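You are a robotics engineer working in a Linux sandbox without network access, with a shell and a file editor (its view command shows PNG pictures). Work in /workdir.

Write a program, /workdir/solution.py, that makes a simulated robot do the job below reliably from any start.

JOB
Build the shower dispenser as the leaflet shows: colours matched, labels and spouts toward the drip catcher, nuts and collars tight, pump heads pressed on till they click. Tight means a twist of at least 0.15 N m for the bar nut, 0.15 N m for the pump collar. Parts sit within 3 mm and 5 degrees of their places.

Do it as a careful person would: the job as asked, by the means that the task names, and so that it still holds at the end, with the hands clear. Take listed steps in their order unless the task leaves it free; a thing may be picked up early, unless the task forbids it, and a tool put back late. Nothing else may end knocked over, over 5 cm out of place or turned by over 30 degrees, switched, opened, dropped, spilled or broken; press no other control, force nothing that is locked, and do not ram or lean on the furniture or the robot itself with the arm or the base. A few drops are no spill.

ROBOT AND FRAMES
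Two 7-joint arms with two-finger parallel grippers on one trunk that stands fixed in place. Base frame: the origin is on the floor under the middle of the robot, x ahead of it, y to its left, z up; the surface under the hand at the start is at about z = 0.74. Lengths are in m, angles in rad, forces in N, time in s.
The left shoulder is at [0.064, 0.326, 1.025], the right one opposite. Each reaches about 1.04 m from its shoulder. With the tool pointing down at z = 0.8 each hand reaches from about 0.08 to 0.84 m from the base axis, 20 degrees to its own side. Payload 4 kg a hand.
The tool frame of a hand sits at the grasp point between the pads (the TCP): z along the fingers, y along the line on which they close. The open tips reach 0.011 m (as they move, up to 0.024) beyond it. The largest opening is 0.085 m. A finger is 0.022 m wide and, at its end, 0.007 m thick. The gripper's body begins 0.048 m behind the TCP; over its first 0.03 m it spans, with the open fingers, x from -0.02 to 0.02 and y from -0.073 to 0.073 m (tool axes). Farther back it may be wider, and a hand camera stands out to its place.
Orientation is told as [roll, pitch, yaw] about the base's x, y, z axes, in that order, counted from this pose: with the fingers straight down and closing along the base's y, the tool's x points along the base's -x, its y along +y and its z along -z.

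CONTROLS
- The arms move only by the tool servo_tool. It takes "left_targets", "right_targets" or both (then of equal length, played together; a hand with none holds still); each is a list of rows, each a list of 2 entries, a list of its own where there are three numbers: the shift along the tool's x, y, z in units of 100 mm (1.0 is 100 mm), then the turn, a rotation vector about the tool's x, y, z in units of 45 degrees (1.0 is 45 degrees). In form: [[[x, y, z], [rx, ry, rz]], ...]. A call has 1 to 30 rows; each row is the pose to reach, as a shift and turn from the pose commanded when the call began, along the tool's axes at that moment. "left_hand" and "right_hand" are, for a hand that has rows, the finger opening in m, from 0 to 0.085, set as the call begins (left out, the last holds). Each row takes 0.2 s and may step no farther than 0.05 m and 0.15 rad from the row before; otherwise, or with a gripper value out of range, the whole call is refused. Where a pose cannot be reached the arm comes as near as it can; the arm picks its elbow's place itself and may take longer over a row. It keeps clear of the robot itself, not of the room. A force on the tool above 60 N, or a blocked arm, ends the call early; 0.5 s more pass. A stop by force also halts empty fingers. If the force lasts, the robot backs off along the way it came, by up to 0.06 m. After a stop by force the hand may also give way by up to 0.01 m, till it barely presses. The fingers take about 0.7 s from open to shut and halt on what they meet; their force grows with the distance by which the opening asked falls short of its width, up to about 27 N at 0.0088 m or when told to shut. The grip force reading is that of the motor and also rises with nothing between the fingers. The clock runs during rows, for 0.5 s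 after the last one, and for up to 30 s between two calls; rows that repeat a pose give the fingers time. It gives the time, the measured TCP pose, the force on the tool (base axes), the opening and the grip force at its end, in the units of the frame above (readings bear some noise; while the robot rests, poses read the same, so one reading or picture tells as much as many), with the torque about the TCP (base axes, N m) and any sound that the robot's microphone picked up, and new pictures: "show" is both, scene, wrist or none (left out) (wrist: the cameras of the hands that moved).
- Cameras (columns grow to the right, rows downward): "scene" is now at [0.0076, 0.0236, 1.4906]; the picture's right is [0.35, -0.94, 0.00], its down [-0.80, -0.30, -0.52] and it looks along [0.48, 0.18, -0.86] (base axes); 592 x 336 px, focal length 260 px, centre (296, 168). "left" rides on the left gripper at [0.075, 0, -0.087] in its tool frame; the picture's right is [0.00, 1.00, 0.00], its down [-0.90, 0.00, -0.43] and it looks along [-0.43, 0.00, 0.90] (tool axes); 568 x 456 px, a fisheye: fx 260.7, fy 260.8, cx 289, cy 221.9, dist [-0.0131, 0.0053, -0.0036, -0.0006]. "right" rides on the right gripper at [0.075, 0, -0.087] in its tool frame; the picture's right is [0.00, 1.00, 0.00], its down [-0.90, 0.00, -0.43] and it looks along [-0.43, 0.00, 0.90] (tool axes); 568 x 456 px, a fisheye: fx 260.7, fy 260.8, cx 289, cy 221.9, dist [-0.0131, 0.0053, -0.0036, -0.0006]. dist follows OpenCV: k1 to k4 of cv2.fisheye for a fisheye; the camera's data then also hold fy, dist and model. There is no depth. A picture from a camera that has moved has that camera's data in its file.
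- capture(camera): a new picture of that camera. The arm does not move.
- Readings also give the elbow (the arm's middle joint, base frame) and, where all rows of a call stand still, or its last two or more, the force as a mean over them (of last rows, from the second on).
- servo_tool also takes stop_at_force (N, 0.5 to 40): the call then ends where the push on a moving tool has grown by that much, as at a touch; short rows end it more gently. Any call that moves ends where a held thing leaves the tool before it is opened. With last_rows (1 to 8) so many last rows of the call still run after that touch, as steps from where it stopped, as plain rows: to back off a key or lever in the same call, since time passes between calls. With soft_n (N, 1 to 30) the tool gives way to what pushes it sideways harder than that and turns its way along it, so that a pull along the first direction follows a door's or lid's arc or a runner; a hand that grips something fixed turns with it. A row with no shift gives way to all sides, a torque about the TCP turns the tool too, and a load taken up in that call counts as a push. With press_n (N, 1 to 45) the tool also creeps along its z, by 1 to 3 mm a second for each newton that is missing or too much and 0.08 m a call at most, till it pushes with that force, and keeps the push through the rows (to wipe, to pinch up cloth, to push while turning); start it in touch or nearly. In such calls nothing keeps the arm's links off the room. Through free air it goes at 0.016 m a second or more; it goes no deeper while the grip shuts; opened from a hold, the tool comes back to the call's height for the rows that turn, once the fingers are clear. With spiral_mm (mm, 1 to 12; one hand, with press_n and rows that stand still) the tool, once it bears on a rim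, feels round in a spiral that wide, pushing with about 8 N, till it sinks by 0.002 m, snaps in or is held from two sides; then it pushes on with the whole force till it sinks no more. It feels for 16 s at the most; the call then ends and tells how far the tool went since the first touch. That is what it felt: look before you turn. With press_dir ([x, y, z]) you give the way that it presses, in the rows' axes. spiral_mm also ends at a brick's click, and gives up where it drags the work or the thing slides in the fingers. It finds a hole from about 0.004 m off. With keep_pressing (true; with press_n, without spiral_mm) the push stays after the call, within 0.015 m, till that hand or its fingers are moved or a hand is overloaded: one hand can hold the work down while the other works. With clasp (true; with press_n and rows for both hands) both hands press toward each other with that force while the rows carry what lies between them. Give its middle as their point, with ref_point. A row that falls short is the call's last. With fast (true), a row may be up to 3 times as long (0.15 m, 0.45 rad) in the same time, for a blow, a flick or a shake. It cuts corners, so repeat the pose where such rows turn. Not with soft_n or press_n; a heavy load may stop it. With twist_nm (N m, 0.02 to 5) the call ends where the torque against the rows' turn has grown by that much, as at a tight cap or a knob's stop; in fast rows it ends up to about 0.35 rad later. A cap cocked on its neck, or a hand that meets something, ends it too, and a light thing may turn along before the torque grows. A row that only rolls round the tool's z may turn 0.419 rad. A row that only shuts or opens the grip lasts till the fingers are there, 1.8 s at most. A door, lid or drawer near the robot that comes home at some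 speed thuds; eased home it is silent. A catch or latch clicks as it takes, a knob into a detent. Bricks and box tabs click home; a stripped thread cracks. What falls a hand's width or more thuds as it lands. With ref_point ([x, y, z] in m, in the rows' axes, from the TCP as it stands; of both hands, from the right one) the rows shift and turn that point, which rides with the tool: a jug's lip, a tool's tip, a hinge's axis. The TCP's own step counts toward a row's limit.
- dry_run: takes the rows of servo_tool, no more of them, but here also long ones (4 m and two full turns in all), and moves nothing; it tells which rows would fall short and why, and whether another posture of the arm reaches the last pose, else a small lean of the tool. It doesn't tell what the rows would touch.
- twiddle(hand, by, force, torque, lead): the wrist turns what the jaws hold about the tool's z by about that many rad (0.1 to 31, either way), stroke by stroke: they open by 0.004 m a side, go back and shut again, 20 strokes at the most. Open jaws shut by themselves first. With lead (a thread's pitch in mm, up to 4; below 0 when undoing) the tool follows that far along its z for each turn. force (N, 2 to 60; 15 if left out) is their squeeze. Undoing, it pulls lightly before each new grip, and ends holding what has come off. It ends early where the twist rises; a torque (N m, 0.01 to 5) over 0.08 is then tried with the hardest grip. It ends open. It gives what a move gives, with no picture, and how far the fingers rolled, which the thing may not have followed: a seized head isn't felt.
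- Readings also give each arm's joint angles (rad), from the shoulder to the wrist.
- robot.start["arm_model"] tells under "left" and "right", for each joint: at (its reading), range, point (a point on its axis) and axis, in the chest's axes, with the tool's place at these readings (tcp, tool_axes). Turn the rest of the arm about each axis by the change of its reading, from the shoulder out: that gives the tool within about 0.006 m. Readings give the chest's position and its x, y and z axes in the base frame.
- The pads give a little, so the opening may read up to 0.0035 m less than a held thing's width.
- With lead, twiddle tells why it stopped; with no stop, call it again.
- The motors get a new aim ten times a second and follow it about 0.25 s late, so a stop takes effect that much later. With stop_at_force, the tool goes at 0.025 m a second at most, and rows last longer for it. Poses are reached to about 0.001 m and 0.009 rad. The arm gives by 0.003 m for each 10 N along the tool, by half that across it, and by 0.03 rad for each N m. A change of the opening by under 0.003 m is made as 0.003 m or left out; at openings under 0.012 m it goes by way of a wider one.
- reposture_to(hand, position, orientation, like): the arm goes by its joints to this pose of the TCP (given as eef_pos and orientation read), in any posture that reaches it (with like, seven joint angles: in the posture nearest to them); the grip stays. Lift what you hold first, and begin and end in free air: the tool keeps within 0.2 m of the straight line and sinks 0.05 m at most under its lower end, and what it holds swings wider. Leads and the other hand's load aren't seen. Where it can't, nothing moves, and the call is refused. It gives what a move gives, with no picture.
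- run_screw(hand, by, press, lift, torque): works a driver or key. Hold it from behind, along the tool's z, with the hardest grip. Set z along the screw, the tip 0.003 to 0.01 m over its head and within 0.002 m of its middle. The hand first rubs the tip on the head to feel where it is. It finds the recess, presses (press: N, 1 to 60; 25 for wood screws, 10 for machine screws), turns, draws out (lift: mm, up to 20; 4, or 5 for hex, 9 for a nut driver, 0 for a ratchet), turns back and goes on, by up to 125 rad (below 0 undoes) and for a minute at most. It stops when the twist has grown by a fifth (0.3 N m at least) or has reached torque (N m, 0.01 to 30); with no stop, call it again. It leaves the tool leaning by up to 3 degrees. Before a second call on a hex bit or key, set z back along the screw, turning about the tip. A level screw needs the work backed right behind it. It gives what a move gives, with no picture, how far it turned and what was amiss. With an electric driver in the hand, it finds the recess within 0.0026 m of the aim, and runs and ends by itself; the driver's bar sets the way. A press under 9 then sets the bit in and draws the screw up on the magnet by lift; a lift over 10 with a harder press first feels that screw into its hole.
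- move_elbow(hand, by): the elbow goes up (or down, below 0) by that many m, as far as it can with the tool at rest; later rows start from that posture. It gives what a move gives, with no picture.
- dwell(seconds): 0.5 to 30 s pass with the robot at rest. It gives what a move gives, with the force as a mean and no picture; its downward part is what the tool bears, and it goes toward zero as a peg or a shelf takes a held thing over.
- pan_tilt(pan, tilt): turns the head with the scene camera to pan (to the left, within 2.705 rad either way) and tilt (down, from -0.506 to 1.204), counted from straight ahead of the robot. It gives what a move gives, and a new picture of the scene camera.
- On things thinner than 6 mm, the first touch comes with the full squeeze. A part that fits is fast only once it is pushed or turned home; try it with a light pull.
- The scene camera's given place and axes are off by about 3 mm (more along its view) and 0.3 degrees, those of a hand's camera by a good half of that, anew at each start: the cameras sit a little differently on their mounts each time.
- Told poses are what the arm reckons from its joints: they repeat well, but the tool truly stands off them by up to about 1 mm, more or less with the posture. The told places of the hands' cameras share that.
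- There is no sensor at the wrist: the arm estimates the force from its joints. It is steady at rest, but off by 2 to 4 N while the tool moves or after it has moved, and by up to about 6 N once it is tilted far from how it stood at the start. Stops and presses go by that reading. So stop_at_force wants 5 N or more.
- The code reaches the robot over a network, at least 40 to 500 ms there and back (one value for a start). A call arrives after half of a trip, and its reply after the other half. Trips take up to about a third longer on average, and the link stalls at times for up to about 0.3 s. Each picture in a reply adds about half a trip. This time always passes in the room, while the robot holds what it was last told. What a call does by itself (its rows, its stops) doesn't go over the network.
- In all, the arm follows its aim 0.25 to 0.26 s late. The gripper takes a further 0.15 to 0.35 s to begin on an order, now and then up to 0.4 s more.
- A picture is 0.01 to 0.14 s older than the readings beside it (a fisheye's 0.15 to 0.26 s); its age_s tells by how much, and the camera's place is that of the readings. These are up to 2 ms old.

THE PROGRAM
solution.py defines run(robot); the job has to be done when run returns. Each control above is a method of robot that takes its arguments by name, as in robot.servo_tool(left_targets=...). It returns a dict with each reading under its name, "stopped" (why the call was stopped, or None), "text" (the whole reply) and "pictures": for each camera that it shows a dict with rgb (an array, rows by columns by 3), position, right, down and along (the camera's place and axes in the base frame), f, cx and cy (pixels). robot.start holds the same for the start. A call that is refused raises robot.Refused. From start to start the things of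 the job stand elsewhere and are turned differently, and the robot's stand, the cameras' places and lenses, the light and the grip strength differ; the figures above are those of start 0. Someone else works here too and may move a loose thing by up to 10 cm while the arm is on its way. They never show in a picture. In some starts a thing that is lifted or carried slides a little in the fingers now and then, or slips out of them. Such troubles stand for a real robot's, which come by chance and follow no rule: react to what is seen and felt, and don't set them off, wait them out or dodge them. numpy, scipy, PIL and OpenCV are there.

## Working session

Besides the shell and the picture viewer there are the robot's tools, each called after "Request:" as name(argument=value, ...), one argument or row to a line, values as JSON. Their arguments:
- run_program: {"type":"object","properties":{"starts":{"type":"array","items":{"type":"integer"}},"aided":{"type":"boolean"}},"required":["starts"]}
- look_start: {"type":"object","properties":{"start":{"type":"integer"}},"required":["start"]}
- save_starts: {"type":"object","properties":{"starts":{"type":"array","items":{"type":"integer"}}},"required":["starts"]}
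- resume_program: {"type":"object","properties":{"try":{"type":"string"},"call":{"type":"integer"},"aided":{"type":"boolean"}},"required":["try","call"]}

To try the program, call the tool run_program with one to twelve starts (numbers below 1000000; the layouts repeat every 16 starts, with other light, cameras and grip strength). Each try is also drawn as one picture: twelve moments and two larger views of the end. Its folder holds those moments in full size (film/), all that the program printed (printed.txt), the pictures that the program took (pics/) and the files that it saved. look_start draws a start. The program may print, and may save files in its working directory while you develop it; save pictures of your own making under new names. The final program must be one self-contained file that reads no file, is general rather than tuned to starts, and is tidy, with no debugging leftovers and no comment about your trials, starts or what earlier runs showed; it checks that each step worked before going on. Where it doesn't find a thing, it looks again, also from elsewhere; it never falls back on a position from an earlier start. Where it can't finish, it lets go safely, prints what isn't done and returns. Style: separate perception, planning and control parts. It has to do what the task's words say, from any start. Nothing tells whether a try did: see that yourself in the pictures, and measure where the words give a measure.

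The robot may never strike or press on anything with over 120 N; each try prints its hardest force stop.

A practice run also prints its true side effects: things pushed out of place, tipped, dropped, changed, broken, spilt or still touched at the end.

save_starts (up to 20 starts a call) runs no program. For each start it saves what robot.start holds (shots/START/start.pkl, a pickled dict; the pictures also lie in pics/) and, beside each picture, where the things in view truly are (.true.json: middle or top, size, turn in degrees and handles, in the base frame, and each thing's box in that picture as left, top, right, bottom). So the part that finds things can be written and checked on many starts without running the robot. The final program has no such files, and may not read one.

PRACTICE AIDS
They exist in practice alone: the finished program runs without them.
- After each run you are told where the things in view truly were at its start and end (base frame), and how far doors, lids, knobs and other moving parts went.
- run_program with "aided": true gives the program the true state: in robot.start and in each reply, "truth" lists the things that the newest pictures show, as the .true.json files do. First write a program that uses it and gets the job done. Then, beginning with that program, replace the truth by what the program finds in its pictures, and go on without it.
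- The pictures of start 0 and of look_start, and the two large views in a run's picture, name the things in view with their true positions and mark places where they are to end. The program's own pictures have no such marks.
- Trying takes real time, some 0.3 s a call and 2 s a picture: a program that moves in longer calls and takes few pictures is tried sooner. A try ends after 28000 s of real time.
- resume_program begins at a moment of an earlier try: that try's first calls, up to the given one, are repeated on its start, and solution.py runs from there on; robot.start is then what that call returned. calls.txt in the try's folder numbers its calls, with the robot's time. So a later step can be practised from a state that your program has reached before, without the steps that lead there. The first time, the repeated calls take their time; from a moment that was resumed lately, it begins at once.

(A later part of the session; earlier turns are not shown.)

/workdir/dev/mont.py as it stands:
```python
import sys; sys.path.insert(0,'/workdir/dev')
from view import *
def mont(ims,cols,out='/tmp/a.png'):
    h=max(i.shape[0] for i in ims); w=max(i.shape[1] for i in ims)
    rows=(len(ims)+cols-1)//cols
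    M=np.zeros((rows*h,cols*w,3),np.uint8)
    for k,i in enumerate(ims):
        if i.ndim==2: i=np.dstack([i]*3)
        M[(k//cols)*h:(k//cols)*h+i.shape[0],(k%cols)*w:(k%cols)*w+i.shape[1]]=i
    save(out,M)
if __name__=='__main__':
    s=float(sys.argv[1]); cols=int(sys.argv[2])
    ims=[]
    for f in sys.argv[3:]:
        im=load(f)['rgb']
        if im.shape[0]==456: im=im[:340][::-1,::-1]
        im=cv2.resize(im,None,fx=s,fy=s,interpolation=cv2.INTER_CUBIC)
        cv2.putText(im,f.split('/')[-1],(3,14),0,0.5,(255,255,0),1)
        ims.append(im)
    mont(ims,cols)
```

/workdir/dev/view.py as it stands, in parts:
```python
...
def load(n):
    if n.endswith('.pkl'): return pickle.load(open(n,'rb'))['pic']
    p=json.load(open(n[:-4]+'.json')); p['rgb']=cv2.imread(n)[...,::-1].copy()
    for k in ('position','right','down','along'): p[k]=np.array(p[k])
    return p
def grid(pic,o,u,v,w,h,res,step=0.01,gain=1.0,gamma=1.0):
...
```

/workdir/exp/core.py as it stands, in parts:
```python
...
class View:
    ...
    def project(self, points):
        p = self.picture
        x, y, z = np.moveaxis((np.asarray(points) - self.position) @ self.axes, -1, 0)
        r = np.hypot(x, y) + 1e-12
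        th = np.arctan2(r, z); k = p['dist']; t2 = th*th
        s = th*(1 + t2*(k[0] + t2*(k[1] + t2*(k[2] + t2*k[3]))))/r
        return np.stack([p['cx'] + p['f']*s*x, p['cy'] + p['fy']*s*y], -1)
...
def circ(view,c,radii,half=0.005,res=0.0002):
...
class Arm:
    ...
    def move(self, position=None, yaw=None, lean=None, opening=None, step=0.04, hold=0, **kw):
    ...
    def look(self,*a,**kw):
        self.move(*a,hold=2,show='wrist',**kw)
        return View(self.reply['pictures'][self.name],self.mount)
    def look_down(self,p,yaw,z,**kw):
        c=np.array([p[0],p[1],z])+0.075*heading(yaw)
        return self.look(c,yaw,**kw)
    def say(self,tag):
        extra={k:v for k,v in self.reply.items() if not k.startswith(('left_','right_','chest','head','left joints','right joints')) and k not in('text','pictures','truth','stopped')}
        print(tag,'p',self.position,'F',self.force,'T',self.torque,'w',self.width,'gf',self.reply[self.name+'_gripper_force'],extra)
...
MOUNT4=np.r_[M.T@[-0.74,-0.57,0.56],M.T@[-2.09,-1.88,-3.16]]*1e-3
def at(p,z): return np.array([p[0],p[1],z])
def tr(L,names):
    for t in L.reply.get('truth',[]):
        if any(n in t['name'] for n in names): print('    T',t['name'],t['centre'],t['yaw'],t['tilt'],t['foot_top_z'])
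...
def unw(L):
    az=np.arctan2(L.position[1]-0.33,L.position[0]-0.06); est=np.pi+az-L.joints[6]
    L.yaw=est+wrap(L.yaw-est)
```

View /tmp/a.png

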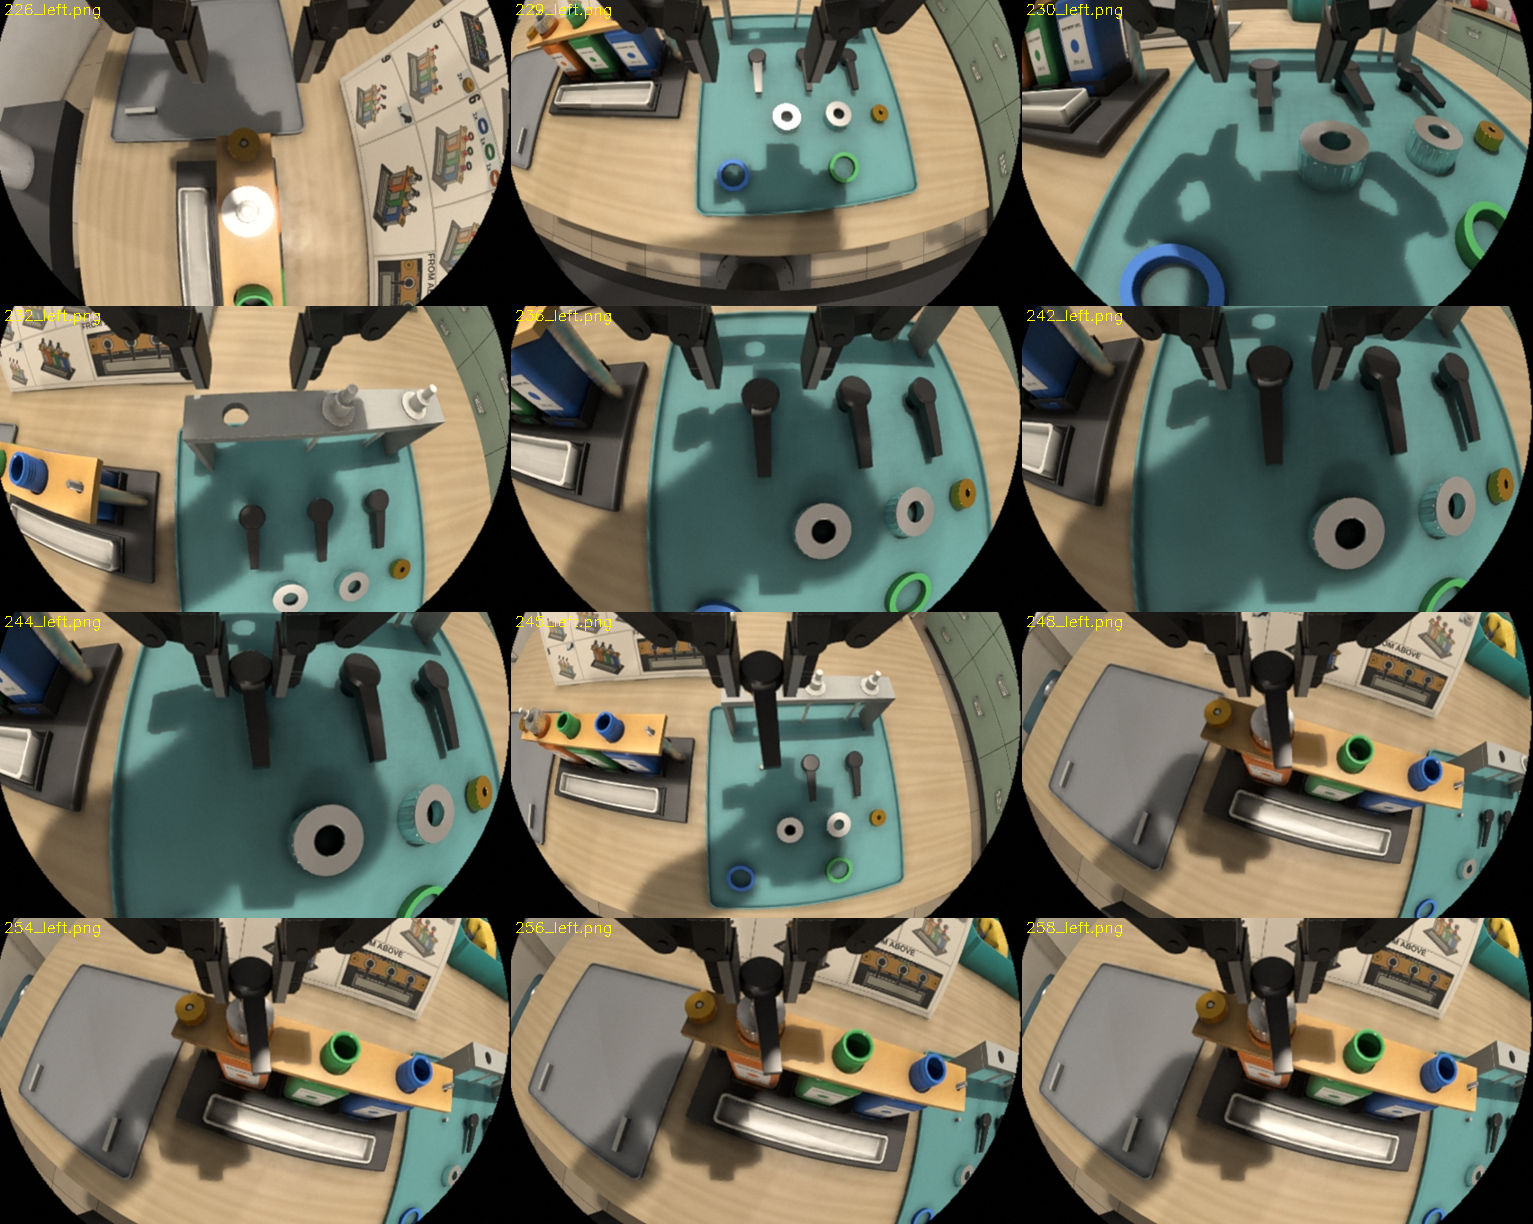

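```bash
cd /workdir; tail -30 runs/013_start4/calls.txt | tr '\n' ';'; cat > exp/m6.py <<'E'
def run(robot):
    L=Arm(robot,'left'); L.mount=MOUNT4; unw(L)
    s=L.position.copy(); zt=0.7786
    L.move(at(s,0.9415),-0.1); tr(L,['head','core'])
    for f in (12,18,24,30,36):
        d=L.move(at(s,0.915),step=0.002,stop_at_force=f); L.say('push'); print(f,'floor',L.position[2]-zt+0.744); print(d['text'].split('head pan')[1])
        L.look(); tr(L,['head','core'])
    L.move(at(L.aim,L.position[2]+0.001)); L.move(opening=0.045,hold=3); L.look(at(L.aim,0.97)); tr(L,['head','core','stand'])
    V=L.look_down(s,1.5,0.97); circ(V,at(s,0.921),[.0125])
    L.look(at(s,0.97)+[-.05,0,0],0.0,lean=(0,-0.6,0)); L.look(at(s,0.92)+[-.08,0,0],0.0,lean=(0,-0.9,0))
E
cat exp/core.py exp/m6.py > solution.py; python3 -c "
import pickle;d=pickle.load(open('shots/4/start.pkl','rb'));import pprint;pprint.pprint(d['arm_model'],width=200);print(d.keys())"
```

```text
194 629.6 s servo_tool;195 630.5 s servo_tool;196 631.8 s servo_tool;197 634.1 s servo_tool;198 635.3 s servo_tool;199 637.7 s servo_tool;200 640.0 s servo_tool;201 641.5 s servo_tool;202 642.9 s servo_tool;203 643.9 s servo_tool;204 644.7 s servo_tool;205 645.5 s servo_tool;206 646.4 s servo_tool;207 648.2 s servo_tool;208 649.4 s servo_tool;209 651.2 s servo_tool;210 652.5 s servo_tool;211 654.0 s servo_tool;212 655.2 s servo_tool;213 656.7 s servo_tool;214 657.9 s servo_tool;215 659.4 s servo_tool;216 660.6 s servo_tool;217 662.2 s servo_tool;218 663.4 s servo_tool;219 664.8 s servo_tool;220 666.0 s servo_tool;221 667.0 s servo_tool;222 669.0 s servo_tool;223 670.3 s servo_tool;{'left': {'at': [-0.10838, 0.15603, -0.51924, 1.43309, 0.07714, 1.57289, 2.73615],
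          'axis': [[0.0, 0.0, -1.0], [-0.1082, 0.9941, 0.0], [0.1546, 0.0168, 0.9878], [0.3934, 0.9161, -0.0772], [0.9189, -0.3944, 0.002], [0.3944, 0.9189, -0.0001], [-0.0001, -0.0001, -1.0]],
          'point': [[0.06, 0.33, -0.1284], [0.0594, 0.3353, 0.0], [0.0912, 0.3452, 0.2078], [0.1213, 0.3429, 0.4161], [0.3103, 0.2549, 0.417], [0.4076, 0.2129, 0.4172], [0.4075, 0.2128, 0.2498]],
          'range': [[-3.05433, 3.05433], [-2.19911, 2.19911], [-3.05433, 3.05433], [0.03491, 2.53073], [-3.05433, 3.05433], [-2.04204, 2.04204], [-3.05433, 3.05433]],
          'slides': [False, False, False, False, False, False, False],
          'tcp': [0.4075, 0.2127, 0.1077],
          'tool_axes': [[-1.0, 0.0001, 0.0001], [0.0001, 1.0, -0.0001], [-0.0001, -0.0001, -1.0]]},
 'right': {'at': [-0.42813, 0.48799, -1.00444, 1.46136, 0.41294, 1.41511, 2.55411],
           'axis': [[0.0, 0.0, 1.0], [0.4151, 0.9098, 0.0], [-0.4266, 0.1946, -0.8833], [-0.4554, 0.7975, 0.3957], [-0.8233, -0.5464, 0.1536], [-0.553, 0.8332, -0.0009], [-0.0018, -0.0001, 1.0]],
           'point': [[0.06, -0.33, -0.1284],
                     [0.0578, -0.3349, 0.0],
                     [0.1449, -0.3816, 0.1858],
                     [0.2317, -0.4175, 0.3742],
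                     [0.4004, -0.2985, 0.3447],
                     [0.4875, -0.2405, 0.3284],
                     [0.4877, -0.2404, 0.1609]],
           'range': [[-3.05433, 3.05433], [-2.19911, 2.19911], [-3.05433, 3.05433], [0.03491, 2.53073], [-3.05433, 3.05433], [-2.04204, 2.04204], [-3.05433, 3.05433]],
           'slides': [False, False, False, False, False, False, False],
           'tcp': [0.488, -0.2404, 0.0189],
           'tool_axes': [[-1.0, 0.0015, -0.0018], [0.0015, 1.0, 0.0001], [0.0018, 0.0001, -1.0]]}}
dict_keys(['stopped', 'text', 't', 'left_eef_pos', 'left_orientation', 'left_ft_force', 'left_torque', 'left_grip_width', 'left_gripper_force', 'left_joint angles', 'left_elbow', 'right_eef_pos', 'right_orientation', 'right_ft_force', 'right_torque', 'right_grip_width', 'right_gripper_force', 'right_joint angles', 'right_elbow', 'chest position', 'chest axes', 'head pan, tilt', 'pictures', 'arm_model'])
```

Request:
resume_program(
  try="runs/013_start4",
  call=208,
  aided=true,
)

```text
start 4: the program ran to its end; ended at 684 s after 17 calls; force stops 0; side effects: none; picture: runs/014_start4/film.png
truly, at the start (base frame, m): dispenser stand middle [0.461, 0.215, 0.804], turned -91.0 degrees; drip catcher middle [0.415, 0.52, 0.753], turned -90.0 degrees; locking bar middle [0.34, 0.52, 0.76], turned -90.0 degrees; shampoo flask middle [0.505, 0.435, 0.808], turned -90.0 degrees; marker ring middle [0.328, -0.062, 0.748], turned -87.0 degrees; pump core middle [0.544, -0.011, 0.812], turned -87.0 degrees; conditioner flask middle [0.505, 0.605, 0.808], turned -90.0 degrees; marker ring middle [0.332, -0.127, 0.748], turned -87.0 degrees; pump core middle [0.548, -0.081, 0.812], turned -87.0 degrees; shower gel flask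 middle [0.505, 0.52, 0.808], turned -90.0 degrees; marker ring middle [0.325, 0.003, 0.748], turned -87.0 degrees; pump core middle [0.551, -0.151, 0.812], turned -87.0 degrees; bar nut middle [0.335, -0.19, 0.75], turned -87.0 degrees; bar nut middle [0.4, -0.187, 0.75], turned -87.0 degrees; pump collar middle [0.39, 0.006, 0.753], turned -87.0 degrees; pump head middle [0.459, -0.023, 0.755], turned -87.0 degrees
truly, at the end (base frame, m): dispenser stand middle [0.461, 0.214, 0.804], turned -90.0 degrees; drip catcher middle [0.424, 0.215, 0.761], turned -90.0 degrees; locking bar middle [0.487, 0.213, 0.853], turned -90.0 degrees; shampoo flask middle [0.488, 0.286, 0.816], turned -90.0 degrees; marker ring middle [0.488, 0.286, 0.861], turned -95.0 degrees; pump core middle [0.488, 0.286, 0.844], turned -86.0 degrees; conditioner flask middle [0.488, 0.214, 0.816], turned -91.0 degrees; marker ring middle [0.332, -0.127, 0.748], turned -87.0 degrees; pump core middle [0.548, -0.082, 0.812], turned -87.0 degrees; shower gel flask middle [0.487, 0.143, 0.816], turned -91.0 degrees; marker ring middle [0.326, 0.002, 0.748], turned -87.0 degrees; pump core middle [0.551, -0.152, 0.812], turned -87.0 degrees; bar nut middle [0.489, 0.336, 0.863], turned -82.0 degrees; bar nut middle [0.4, -0.187, 0.75], turned -87.0 degrees; pump collar middle [0.488, 0.286, 0.876], turned -108.0 degrees; pump head middle [0.468, 0.285, 0.909], turned -88.0 degrees
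.551, -0.152, 0.812] -87.0 0 [0.748, 0.877]
    T pump head [0.47, 0.285, 0.908] -88.0 2 [0.895, 0.922]
  STOP stopped in row 8 (left hand): the force on the tool changed by as much as was asked; the c
push p [0.4876 0.2853 0.9315] F [-3.7  0.7  0.7] T [-0.18 -0.4   0.07] w 0.0248 gf 30.2 {'t': 659.9, 'stopped in row 8 (left hand)': "the force on the tool changed by as much as was asked; the commanded pose now lies on the row's line, as far along as the tool got"}
24 floor 0.8969
, tilt: [0.412, 0.956]
stopped in row 8 (left hand): the force on the tool changed by as much as was asked; the commanded pose now lies on the row's line, as far along as the tool got
    T pump core [0.489, 0.286, 0.845] -86.0 0 [0.78, 0.909]
    T pump core [0.548, -0.082, 0.812] -87.0 0 [0.748, 0.877]
    T pump core [0.551, -0.152, 0.812] -87.0 0 [0.748, 0.877]
    T pump head [0.47, 0.285, 0.909] -88.0 0 [0.897, 0.921]
  STOP stopped in row 9 (left hand): the force on the tool changed by as much as was asked; the c
push p [0.4883 0.2856 0.9299] F [-2.  -0.1  1.7] T [ 0.02 -0.25  0.13] w 0.0248 gf 31.1 {'t': 664.0, 'stopped in row 9 (left hand)': "the force on the tool changed by as much as was asked; the commanded pose now lies on the row's line, as far along as the tool got"}
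30 floor 0.8953
, tilt: [0.412, 0.956]
stopped in row 9 (left hand): the force on the tool changed by as much as was asked; the commanded pose now lies on the row's line, as far along as the tool got
    T pump core [0.489, 0.286, 0.845] -86.0 0 [0.78, 0.909]
    T pump core [0.548, -0.082, 0.812] -87.0 0 [0.748, 0.877]
    T pump core [0.551, -0.152, 0.812] -87.0 0 [0.748, 0.877]
    T pump head [0.47, 0.285, 0.91] -88.0 3 [0.897, 0.924]
push p [0.4893 0.2852 0.9281] F [-6.2  1.6 27.7] T [ 0.16 -0.45  0.13] w 0.0244 gf 30.2 {'t': 667.6}
36 floor 0.8935000000000001
, tilt: [0.412, 0.956]
    T pump core [0.49, 0.285, 0.845] -86.0 1 [0.78, 0.909]
    T pump core [0.548, -0.082, 0.812] -87.0 0 [0.748, 0.877]
    T pump core [0.551, -0.152, 0.812] -87.0 0 [0.748, 0.877]
    T pump head [0.471, 0.285, 0.91] -88.0 4 [0.896, 0.925]
    T dispenser stand [0.461, 0.214, 0.804] -90.0 0 [0.74, 0.869]
    T pump core [0.488, 0.286, 0.844] -86.0 0 [0.78, 0.909]
    T pump core [0.548, -0.082, 0.812] -87.0 0 [0.748, 0.877]
    T pump core [0.551, -0.152, 0.812] -87.0 0 [0.748, 0.877]
    T pump head [0.468, 0.285, 0.909] -88.0 1 [0.897, 0.922]
  circ [0.4881 0.2844 0.921 ] coarse d [0.67 0.17] r 11.29 q 0.58 s 0.79
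```

```bash
cd /workdir; cat runs/014_start4/printed.txt | cut -c1-230 | grep -v "core \[0.5" | head -40; python3 dev/mont.py 1.3 2 $(ls runs/014_start4/pics/*.png | tail -4)
```

```text
    T pump core [0.489, 0.286, 0.845] -86.0 1 [0.78, 0.91]
    T pump head [0.47, 0.285, 0.919] -88.0 2 [0.906, 0.932]
  STOP stopped in row 8 (left hand): the force on the tool changed by as much as was asked; the c
push p [0.4872 0.286  0.9363] F [-3.4 -1.8  1.1] T [ 0.17 -0.28  0.07] w 0.0248 gf 30.8 {'t': 652.8, 'stopped in row 8 (left hand)': "the force on the tool changed by as much as was asked; the commanded pose now lies on the row's 
12 floor 0.9017000000000001
, tilt: [0.412, 0.956]
stopped in row 8 (left hand): the force on the tool changed by as much as was asked; the commanded pose now lies on the row's line, as far along as the tool got
    T pump core [0.49, 0.286, 0.845] -86.0 0 [0.78, 0.909]
    T pump head [0.47, 0.285, 0.913] -88.0 2 [0.9, 0.926]
  STOP stopped in row 8 (left hand): the force on the tool changed by as much as was asked; the c
push p [0.4871 0.2855 0.9318] F [-3.  0.  1.] T [-0.07 -0.23  0.05] w 0.0248 gf 30.7 {'t': 656.4, 'heard': 'snap', 'stopped in row 8 (left hand)': "the force on the tool changed by as much as was asked; the commanded pose now lies
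18 floor 0.8972
, tilt: [0.412, 0.956]
heard: snap
stopped in row 8 (left hand): the force on the tool changed by as much as was asked; the commanded pose now lies on the row's line, as far along as the tool got
    T pump core [0.49, 0.286, 0.845] -86.0 0 [0.78, 0.909]
    T pump head [0.47, 0.285, 0.908] -88.0 2 [0.895, 0.922]
  STOP stopped in row 8 (left hand): the force on the tool changed by as much as was asked; the c
push p [0.4876 0.2853 0.9315] F [-3.7  0.7  0.7] T [-0.18 -0.4   0.07] w 0.0248 gf 30.2 {'t': 659.9, 'stopped in row 8 (left hand)': "the force on the tool changed by as much as was asked; the commanded pose now lies on the row's 
24 floor 0.8969
, tilt: [0.412, 0.956]
stopped in row 8 (left hand): the force on the tool changed by as much as was asked; the commanded pose now lies on the row's line, as far along as the tool got
    T pump core [0.489, 0.286, 0.845] -86.0 0 [0.78, 0.909]
    T pump head [0.47, 0.285, 0.909] -88.0 0 [0.897, 0.921]
  STOP stopped in row 9 (left hand): the force on the tool changed by as much as was asked; the c
push p [0.4883 0.2856 0.9299] F [-2.  -0.1  1.7] T [ 0.02 -0.25  0.13] w 0.0248 gf 31.1 {'t': 664.0, 'stopped in row 9 (left hand)': "the force on the tool changed by as much as was asked; the commanded pose now lies on the row's 
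30 floor 0.8953
, tilt: [0.412, 0.956]
stopped in row 9 (left hand): the force on the tool changed by as much as was asked; the commanded pose now lies on the row's line, as far along as the tool got
    T pump core [0.489, 0.286, 0.845] -86.0 0 [0.78, 0.909]
    T pump head [0.47, 0.285, 0.91] -88.0 3 [0.897, 0.924]
push p [0.4893 0.2852 0.9281] F [-6.2  1.6 27.7] T [ 0.16 -0.45  0.13] w 0.0244 gf 30.2 {'t': 667.6}
36 floor 0.8935000000000001
, tilt: [0.412, 0.956]
    T pump core [0.49, 0.285, 0.845] -86.0 1 [0.78, 0.909]
    T pump head [0.471, 0.285, 0.91] -88.0 4 [0.896, 0.925]
    T dispenser stand [0.461, 0.214, 0.804] -90.0 0 [0.74, 0.869]
    T pump core [0.488, 0.286, 0.844] -86.0 0 [0.78, 0.909]
    T pump head [0.468, 0.285, 0.909] -88.0 1 [0.897, 0.922]
  circ [0.4881 0.2844 0.921 ] coarse d [0.67 0.17] r 11.29 q 0.58 s 0.79
```

View /tmp/a.png

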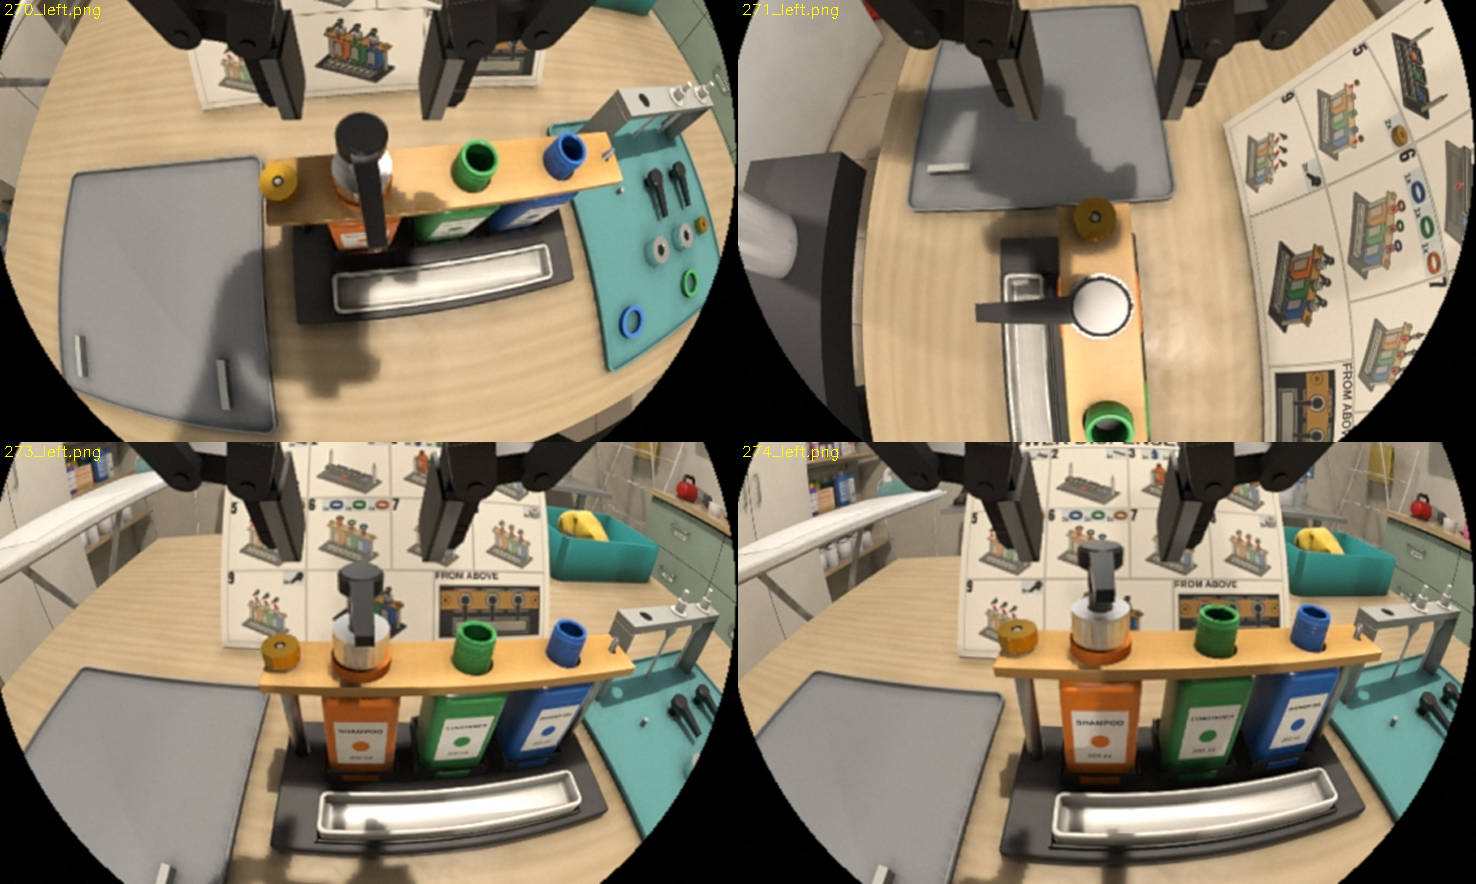

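```bash
cd /workdir; cat > exp/m7.py <<'E'
def run(robot):
    L=Arm(robot,'left'); R=Arm(robot,'right')
    R.move([0.45,-0.25,1.1]); R.move([0.45,-0.13,1.06],0.0,lean=(1.35,0,0)); print(R.position,R.joints)
    L.move([0.42,0.08,1.0],0.0)
    def shot(tag):
        p=robot.capture(camera='right')['pictures']['right']; pickle.dump({'pic':p,'p':L.position,'axes':L.axes,'w':L.width},open(tag+'.pkl','wb'))
    shot('a85')
    L.move(yaw=1.57)
    for w in (85,55,30,0):
        L.move(opening=w/1000,hold=5); shot('b%d'%w)
    L.move(yaw=4.71,opening=0.085); shot('c85')
    R.move([0.45,-0.25,1.1],0.0,lean=(0,0,0)); R.move([0.33,-0.5,1.1])
    for p in ([0.45,0.25,1.0],[0.35,-0.1,0.9],[0.45,0.6,0.95],[0.3,0.3,0.9]):
        az=np.arctan2(p[1]-.33,p[0]-.06)
        L.move(at(p,1.0),az+3.14); L.move(p)
        for sg in (1,-1):
            for d in (0,1.5,2.5,2.8,3.0,3.2,3.4,3.6,3.8):
                r=L.move(yaw=az+np.pi+sg*d); print(p,round(L.yaw-az,2),np.round(L.joints,2),r['left_elbow'],np.round(np.linalg.norm(L.position-p),4),r.get("left joints allow a turn about the tool's z of"))
        L.move(at(p,1.0),az+3.14)
E
cat exp/core.py exp/m7.py > solution.py
```

```text
(no output)
```

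Request:
run_program(
  starts=[4],
)

```text
start 4: the program ran to its end; ended at 205 s after 110 calls; force stops 0; side effects: none; picture: runs/015_start4/film.png
truly, at the start (base frame, m): dispenser stand middle [0.461, 0.215, 0.804], turned -91.0 degrees; drip catcher middle [0.415, 0.52, 0.753], turned -90.0 degrees; locking bar middle [0.34, 0.52, 0.76], turned -90.0 degrees; shampoo flask middle [0.505, 0.435, 0.808], turned -90.0 degrees; marker ring middle [0.328, -0.062, 0.748], turned -87.0 degrees; pump core middle [0.544, -0.011, 0.812], turned -87.0 degrees; conditioner flask middle [0.505, 0.605, 0.808], turned -90.0 degrees; marker ring middle [0.332, -0.127, 0.748], turned -87.0 degrees; pump core middle [0.548, -0.081, 0.812], turned -87.0 degrees; shower gel flask middle [0.505, 0.52, 0.808], turned -90.0 degrees; marker ring middle [0.325, 0.003, 0.748], turned -87.0 degrees; pump core middle [0.551, -0.151, 0.812], turned -87.0 degrees; bar nut middle [0.335, -0.19, 0.75], turned -87.0 degrees; bar nut middle [0.4, -0.187, 0.75], turned -87.0 degrees; pump collar middle [0.39, 0.006, 0.753], turned -87.0 degrees; pump head middle [0.459, -0.023, 0.755], turned -87.0 degrees
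truly, at the end (base frame, m): dispenser stand middle [0.461, 0.215, 0.804], turned -91.0 degrees; drip catcher middle [0.415, 0.52, 0.753], turned -90.0 degrees; locking bar middle [0.34, 0.52, 0.76], turned -90.0 degrees; shampoo flask middle [0.505, 0.435, 0.808], turned -90.0 degrees; marker ring middle [0.328, -0.062, 0.748], turned -87.0 degrees; pump core middle [0.544, -0.011, 0.812], turned -87.0 degrees; conditioner flask middle [0.505, 0.605, 0.808], turned -90.0 degrees; marker ring middle [0.332, -0.127, 0.748], turned -87.0 degrees; pump core middle [0.548, -0.081, 0.812], turned -87.0 degrees; shower gel flask middle [0.505, 0.52, 0.808], turned -90.0 degrees; marker ring middle [0.325, 0.003, 0.748], turned -87.0 degrees; pump core middle [0.551, -0.151, 0.812], turned -87.0 degrees; bar nut middle [0.335, -0.19, 0.75], turned -87.0 degrees; bar nut middle [0.4, -0.187, 0.75], turned -87.0 degrees; pump collar middle [0.39, 0.006, 0.753], turned -87.0 degrees; pump head middle [0.459, -0.023, 0.755], turned -87.0 degrees
 0.4709, 1.3962] 0.0003 [1.047, -6.283]
[0.45, 0.6, 0.95] -0.06 [-0.84  0.51 -0.35  1.54  0.18  1.12  3.04] [0.1911, 0.484, 1.3942] 0.0006 [0.873, -6.283]
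[0.45, 0.6, 0.95] -0.26 [-1.04  0.58 -0.71  1.54  0.4   1.17  3.05] [0.1682, 0.53, 1.379] 0.0006 [0.524, -6.283]
[0.45, 0.6, 0.95] -0.46 [-1.21  0.71 -1.06  1.53  0.64  1.28  3.06] [0.1479, 0.586, 1.347] 0.0002 [0.349, -6.283]
[0.45, 0.6, 0.95] -0.66 [-1.29  0.9  -1.4   1.53  0.89  1.46  3.06] [0.14, 0.6472, 1.29] 0.0005 [0.175, -6.283]
[0.3, 0.3, 0.9] 3.14 [-0.7   0.15 -0.9   2.31  0.18  0.74 -0.2 ] [0.101, 0.374, 1.441] 0.0005 [4.887, -2.967]
[0.3, 0.3, 0.9] 4.64 [-0.45  0.11 -0.6   2.32  0.09  0.73 -1.6 ] [0.0951, 0.354, 1.4429] 0.0008 [6.283, -1.396]
[0.3, 0.3, 0.9] 5.64 [-0.31  0.1  -0.46  2.33  0.06  0.73 -2.56] [0.0941, 0.347, 1.4441] 0.0007 [6.283, -0.524]
[0.3, 0.3, 0.9] 5.94 [-0.27  0.1  -0.42  2.32  0.06  0.73 -2.87] [0.095, 0.346, 1.4441] 0.0009 [6.283, -0.175]
[0.3, 0.3, 0.9] 6.14 [-0.25  0.09 -0.39  2.33  0.05  0.73 -3.05] [0.0939, 0.3452, 1.4439] 0.0009 [6.283, 0.0]
[0.3, 0.3, 0.9] 6.34 [ 0.9   0.08  0.86  2.36 -0.1   0.74 -3.05] [0.0899, 0.3039, 1.4441] 0.0011 [6.109, 0.0]
[0.3, 0.3, 0.9] 6.54 [ 1.33  0.17  1.38  2.36 -0.24  0.76 -3.05] [0.0892, 0.2589, 1.4391] 0.0005 [6.283, -1.396]
[0.3, 0.3, 0.9] 6.74 [ 1.41  0.27  1.56  2.37 -0.38  0.81 -3.06] [0.0909, 0.2142, 1.428] 0.0002 [6.283, -1.222]
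[0.3, 0.3, 0.9] 6.94 [ 1.42  0.4   1.68  2.37 -0.52  0.89 -3.06] [0.0981, 0.165, 1.41] 0.0005 [6.283, -1.047]
[0.3, 0.3, 0.9] 3.14 [ 0.92  0.08  0.86  2.36 -0.09  0.73  0.13] [0.089, 0.304, 1.4439] 0.0005 [2.967, -4.887]
[0.3, 0.3, 0.9] 1.64 [ 0.73  0.07  0.65  2.36 -0.06  0.73  1.6 ] [0.0899, 0.312, 1.444] 0.0001 [1.396, -6.283]
[0.3, 0.3, 0.9] 0.64 [ 0.71  0.07  0.64  2.35 -0.07  0.73  2.6 ] [0.091, 0.3119, 1.4439] 0.0007 [0.349, -6.283]
[0.3, 0.3, 0.9] 0.34 [ 0.68  0.07  0.6   2.35 -0.06  0.73  2.9 ] [0.0911, 0.3128, 1.4441] 0.0004 [0.175, -6.283]
[0.3, 0.3, 0.9] 0.14 [ 0.59  0.07  0.51  2.35 -0.05  0.73  3.08] [0.0909, 0.316, 1.4441] 0.0005 [0.0, -6.283]
[0.3, 0.3, 0.9] -0.06 [-0.54  0.13 -0.72  2.32  0.13  0.73  3.05] [0.0978, 0.3611, 1.443] 0.0006 [0.0, -6.283]
[0.3, 0.3, 0.9] -0.26 [-0.9   0.22 -1.16  2.31  0.3   0.76  3.06] [0.1071, 0.4041, 1.436] 0.0006 [1.396, -6.283]
[0.3, 0.3, 0.9] -0.46 [-1.    0.34 -1.35  2.31  0.46  0.81  3.05] [0.123, 0.4481, 1.4242] 0.0004 [1.222, -6.283]
[0.3, 0.3, 0.9] -0.66 [-1.03  0.47 -1.5   2.31  0.61  0.89  3.06] [0.144, 0.493, 1.4041] 0.0007 [1.047, -6.283]
```

```bash
cd /workdir; head -56 runs/015_start4/printed.txt | cut -c1-150; cat > /tmp/g.py <<'E'
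import sys; sys.path.insert(0,'/workdir/dev')
from mont import *
ims=[]
for t,ax,off in (('a85',0,0.0),('c85',1,0.075),('b85',1,0.0),('b55',1,0.0),('b30',1,0),('b0',1,0)):
    d=pickle.load(open(f'/workdir/runs/015_start4/{t}.pkl','rb')); A=d['axes']
    o=d['p']-A[:,2]*0.08+(A[:,0]*off if ax==1 else 0)
    ims.append(grid(d['pic'],o,A[:,ax],A[:,2],0.24,0.22,0.00045,gain=1.3,gamma=0.7))
mont(ims,3)
E
python3 /tmp/g.py
```

```text
[ 0.4494 -0.1305  1.0609] [-1.011, 1.407, -1.714, 1.941, 0.246, 0.686, 2.737]
[0.45, 0.25, 1.0] 3.14 [ 0.33  0.26  0.16  1.71 -0.04  1.18  0.05] [0.166, 0.2999, 1.4311] 0.0007 [3.142, -4.189]
[0.45, 0.25, 1.0] 4.64 [ 0.51  0.26  0.4   1.72 -0.11  1.18 -1.38] [0.1598, 0.2811, 1.43] 0.0004 [4.712, -2.618]
[0.45, 0.25, 1.0] 5.64 [ 0.68  0.28  0.62  1.73 -0.18  1.18 -2.31] [0.158, 0.2599, 1.428] 0.0004 [6.283, -1.745]
[0.45, 0.25, 1.0] 5.94 [ 0.72  0.29  0.68  1.73 -0.19  1.18 -2.58] [0.1569, 0.254, 1.4269] 0.0011 [5.934, -1.396]
[0.45, 0.25, 1.0] 6.14 [ 0.75  0.3   0.72  1.72 -0.21  1.2  -2.78] [0.159, 0.2479, 1.4261] 0.0002 [6.283, -1.222]
[0.45, 0.25, 1.0] 6.34 [ 0.77  0.3   0.76  1.73 -0.22  1.2  -2.95] [0.158, 0.245, 1.4252] 0.0004 [6.283, -1.047]
[0.45, 0.25, 1.0] 6.54 [ 0.92  0.35  0.98  1.73 -0.31  1.22 -3.06] [0.1571, 0.2161, 1.418] 0.0006 [6.283, -0.873]
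[0.45, 0.25, 1.0] 6.74 [ 1.09  0.49  1.33  1.74 -0.49  1.31 -3.06] [0.162, 0.1541, 1.3939] 0.0008 [6.283, -0.524]
[0.45, 0.25, 1.0] 6.94 [ 1.15  0.66  1.58  1.74 -0.66  1.44 -3.06] [0.179, 0.094, 1.3519] 0.0003 [6.283, -0.349]
[0.45, 0.25, 1.0] 3.14 [ 0.67  0.28  0.61  1.72 -0.17  1.19  0.19] [0.1599, 0.2601, 1.4278] 0.0005 [3.142, -4.189]
[0.45, 0.25, 1.0] 1.64 [ 0.46  0.26  0.33  1.71 -0.09  1.18  1.6 ] [0.163, 0.286, 1.43] 0.001 [1.571, -5.76]
[0.45, 0.25, 1.0] 0.64 [ 0.34  0.26  0.18  1.71 -0.05  1.18  2.56] [0.1649, 0.299, 1.4312] 0.001 [0.524, -6.283]
[0.45, 0.25, 1.0] 0.34 [ 0.3   0.26  0.13  1.71 -0.04  1.17  2.84] [0.165, 0.3031, 1.431] 0.0008 [0.175, -6.283]
[0.45, 0.25, 1.0] 0.14 [ 0.27  0.26  0.09  1.71 -0.03  1.17  3.03] [0.1659, 0.307, 1.431] 0.0007 [0.0, -6.283]
[0.45, 0.25, 1.0] -0.06 [-0.14  0.3  -0.45  1.7   0.14  1.18  3.06] [0.178, 0.3529, 1.4281] 0.0007 [0.0, -6.283]
[0.45, 0.25, 1.0] -0.26 [-0.46  0.4  -0.92  1.68  0.34  1.23  3.05] [0.2001, 0.408, 1.4138] 0.0006 [0.873, -6.283]
[0.45, 0.25, 1.0] -0.46 [-0.61  0.55 -1.25  1.68  0.54  1.31  3.06] [0.2289, 0.46, 1.3881] 0.0002 [0.524, -6.283]
[0.45, 0.25, 1.0] -0.66 [-0.66  0.73 -1.51  1.68  0.73  1.44  3.06] [0.2711, 0.5059, 1.3439] 0.0008 [0.349, -6.283]
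[0.35, -0.1, 0.9] 3.14 [ 0.58  0.74 -0.7   1.45  0.5   1.13 -0.38] [0.2968, 0.1831, 1.3401] 0.0006 [3.84, -3.84]
[0.35, -0.1, 0.9] 4.64 [ 0.79  0.65 -0.31  1.46  0.22  1.06 -1.68] [0.2421, 0.155, 1.361] 0.0006 [5.411, -2.269]
[0.35, -0.1, 0.9] 5.64 [ 0.95  0.62 -0.04  1.47  0.03  1.04 -2.52] [0.2071, 0.1331, 1.3669] 0.0006 [6.283, -1.396]
[0.35, -0.1, 0.9] 5.94 [ 0.98  0.63  0.01  1.46 -0.01  1.06 -2.79] [0.201, 0.127, 1.365] 0.0006 [6.283, -1.047]
[0.35, -0.1, 0.9] 6.14 [ 1.03  0.62  0.09  1.47 -0.06  1.06 -2.95] [0.1909, 0.1209, 1.366] 0.0005 [6.283, -0.873]
[0.35, -0.1, 0.9] 6.34 [ 1.15  0.63  0.29  1.47 -0.19  1.07 -3.04] [0.1679, 0.105, 1.3633] 0.0003 [6.283, -0.698]
[0.35, -0.1, 0.9] 6.54 [ 1.34  0.68  0.62  1.48 -0.42  1.12 -3.06] [0.128, 0.073, 1.351] 0.001 [6.283, -0.349]
[0.35, -0.1, 0.9] 6.74 [ 1.52  0.78  0.98  1.49 -0.67  1.23 -3.06] [0.0851, 0.0299, 1.3178] 0.0003 [6.283, -0.175]
[0.35, -0.1, 0.9] 6.94 [ 1.64  0.98  1.37  1.5  -0.96  1.44 -3.06] [0.048, -0.0231, 1.2539] 0.0009 [6.283, 0.0]
[0.35, -0.1, 0.9] 3.14 [ 1.27  0.65  0.5   1.48 -0.34  1.09  0.28] [0.1419, 0.0851, 1.3571] 0.0005 [3.84, -3.84]
[0.35, -0.1, 0.9] 1.64 [ 1.04  0.62  0.12  1.48 -0.08  1.05  1.57] [0.1881, 0.12, 1.3669] 0.0008 [2.269, -5.411]
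[0.35, -0.1, 0.9] 0.64 [ 0.89  0.63 -0.14  1.46  0.1   1.05  2.43] [0.2199, 0.1409, 1.3649] 0.0005 [1.396, -6.283]
[0.35, -0.1, 0.9] 0.34 [ 0.84  0.64 -0.23  1.46  0.16  1.06  2.68] [0.2321, 0.148, 1.363] 0.0002 [1.047, -6.283]
[0.35, -0.1, 0.9] 0.14 [ 0.8   0.64 -0.29  1.46  0.2   1.06  2.84] [0.238, 0.1531, 1.362] 0.0006 [0.873, -6.283]
[0.35, -0.1, 0.9] -0.06 [ 0.73  0.67 -0.43  1.45  0.3   1.09  2.96] [0.2578, 0.162, 1.356] 0.0004 [0.698, -6.283]
[0.35, -0.1, 0.9] -0.26 [ 0.62  0.71 -0.62  1.46  0.44  1.11  3.06] [0.2861, 0.178, 1.346] 0.0004 [0.349, -6.283]
[0.35, -0.1, 0.9] -0.46 [ 0.46  0.84 -0.97  1.45  0.71  1.23  3.06] [0.3401, 0.1989, 1.311] 0.0013 [0.175, -6.283]
[0.35, -0.1, 0.9] -0.66 [ 0.37  1.04 -1.35  1.44  1.01  1.46  3.06] [0.4, 0.2089, 1.2419] 0.001 [0.0, -6.283]
[0.45, 0.6, 0.95] 3.14 [-0.56  0.48  0.06  1.56 -0.03  1.11  0.03] [0.2198, 0.4381, 1.399] 0.0007 [4.014, -4.014]
[0.45, 0.6, 0.95] 4.64 [-0.33  0.49  0.43  1.56 -0.22  1.14 -1.3 ] [0.249, 0.401, 1.3938] 0.0009 [5.411, -2.443]
[0.45, 0.6, 0.95] 5.64 [-0.16  0.53  0.69  1.57 -0.35  1.16 -2.18] [0.273, 0.3718, 1.385] 0.0008 [6.283, -1.571]
[0.45, 0.6, 0.95] 5.94 [-0.14  0.54  0.74  1.57 -0.38  1.18 -2.46] [0.278, 0.367, 1.3832] 0.0009 [6.283, -1.222]
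[0.45, 0.6, 0.95] 6.14 [-0.11  0.56  0.78  1.57 -0.42  1.19 -2.62] [0.283, 0.363, 1.3799] 0.0009 [6.283, -1.047]
[0.45, 0.6, 0.95] 6.34 [-0.09  0.57  0.84  1.58 -0.45  1.2  -2.79] [0.2899, 0.3571, 1.3758] 0.0009 [6.283, -0.873]
[0.45, 0.6, 0.95] 6.54 [-0.03  0.59  0.92  1.58 -0.49  1.21 -2.95] [0.299, 0.346, 1.3708] 0.001 [6.283, -0.524]
[0.45, 0.6, 0.95] 6.74 [ 0.05  0.66  1.11  1.58 -0.62  1.28 -3.04] [0.324, 0.3258, 1.3518] 0.0012 [6.283, -0.349]
[0.45, 0.6, 0.95] 6.94 [ 0.14  0.84  1.43  1.58 -0.84  1.46 -3.06] [0.3772, 0.2959, 1.2999] 0.0003 [6.283, -0.175]
[0.45, 0.6, 0.95] 3.14 [-0.3   0.5   0.46  1.57 -0.23  1.14  0.21] [0.252, 0.396, 1.393] 0.0004 [4.014, -4.014]
[0.45, 0.6, 0.95] 1.64 [-0.54  0.48  0.11  1.56 -0.06  1.11  1.55] [0.2231, 0.4331, 1.399] 0.0004 [2.443, -5.585]
[0.45, 0.6, 0.95] 0.64 [-0.7   0.48 -0.14  1.55  0.07  1.11  2.44] [0.205, 0.4588, 1.3981] 0.0008 [1.571, -6.283]
[0.45, 0.6, 0.95] 0.34 [-0.75  0.49 -0.22  1.55  0.11  1.12  2.71] [0.2, 0.468, 1.397] 0.0 [1.222, -6.283]
[0.45, 0.6, 0.95] 0.14 [-0.76  0.49 -0.24  1.55  0.12  1.12  2.9 ] [0.198, 0.4709, 1.3962] 0.0003 [1.047, -6.283]
[0.45, 0.6, 0.95] -0.06 [-0.84  0.51 -0.35  1.54  0.18  1.12  3.04] [0.1911, 0.484, 1.3942] 0.0006 [0.873, -6.283]
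[0.45, 0.6, 0.95] -0.26 [-1.04  0.58 -0.71  1.54  0.4   1.17  3.05] [0.1682, 0.53, 1.379] 0.0006 [0.524, -6.283]
[0.45, 0.6, 0.95] -0.46 [-1.21  0.71 -1.06  1.53  0.64  1.28  3.06] [0.1479, 0.586, 1.347] 0.0002 [0.349, -6.283]
[0.45, 0.6, 0.95] -0.66 [-1.29  0.9  -1.4   1.53  0.89  1.46  3.06] [0.14, 0.6472, 1.29] 0.0005 [0.175, -6.283]
[0.3, 0.3, 0.9] 3.14 [-0.7   0.15 -0.9   2.31  0.18  0.74 -0.2 ] [0.101, 0.374, 1.441] 0.0005 [4.887, -2.967]
```

View /tmp/a.png

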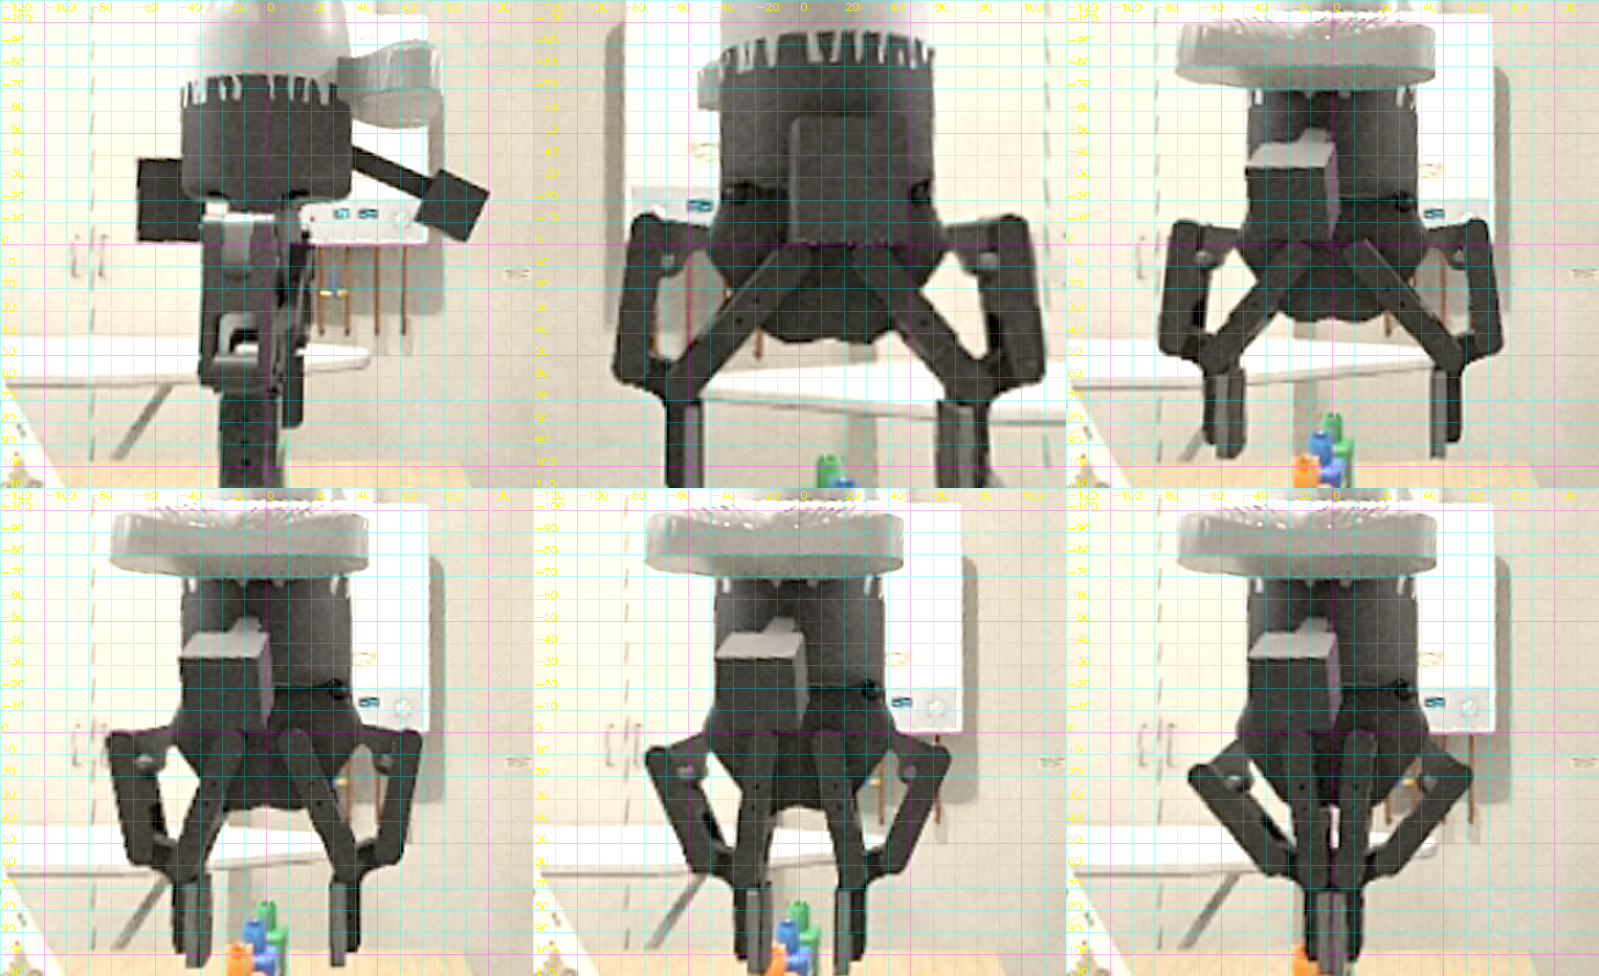

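```bash
cd /workdir; cat > /tmp/g.py <<'E'
import sys; sys.path.insert(0,'/workdir/dev')
from mont import *
ims=[]
for s in (14,8,1,12):
    d=pickle.load(open(f'/workdir/shots/{s}/start.pkl','rb'))
    p=d['pictures']['scene']; im=cv2.resize(p['rgb'][0:230,150:480],None,fx=2.4,fy=2.4,interpolation=cv2.INTER_CUBIC)
    for x in np.arange(0.5,0.9,0.05):
        uv=(project(p,[[x,y,0.74] for y in (-0.1,0.6)])-[150,0]+.5)*2.4; cv2.line(im,tuple(uv[0].astype(int)),tuple(uv[1].astype(int)),(255,0,255),1); cv2.putText(im,'%.2f'%x,tuple(uv[0].astype(int)),0,.4,(255,255,0))
    ims.append(im)
mont(ims,2)
E
python3 /tmp/g.py
```

```text
(no output)
```

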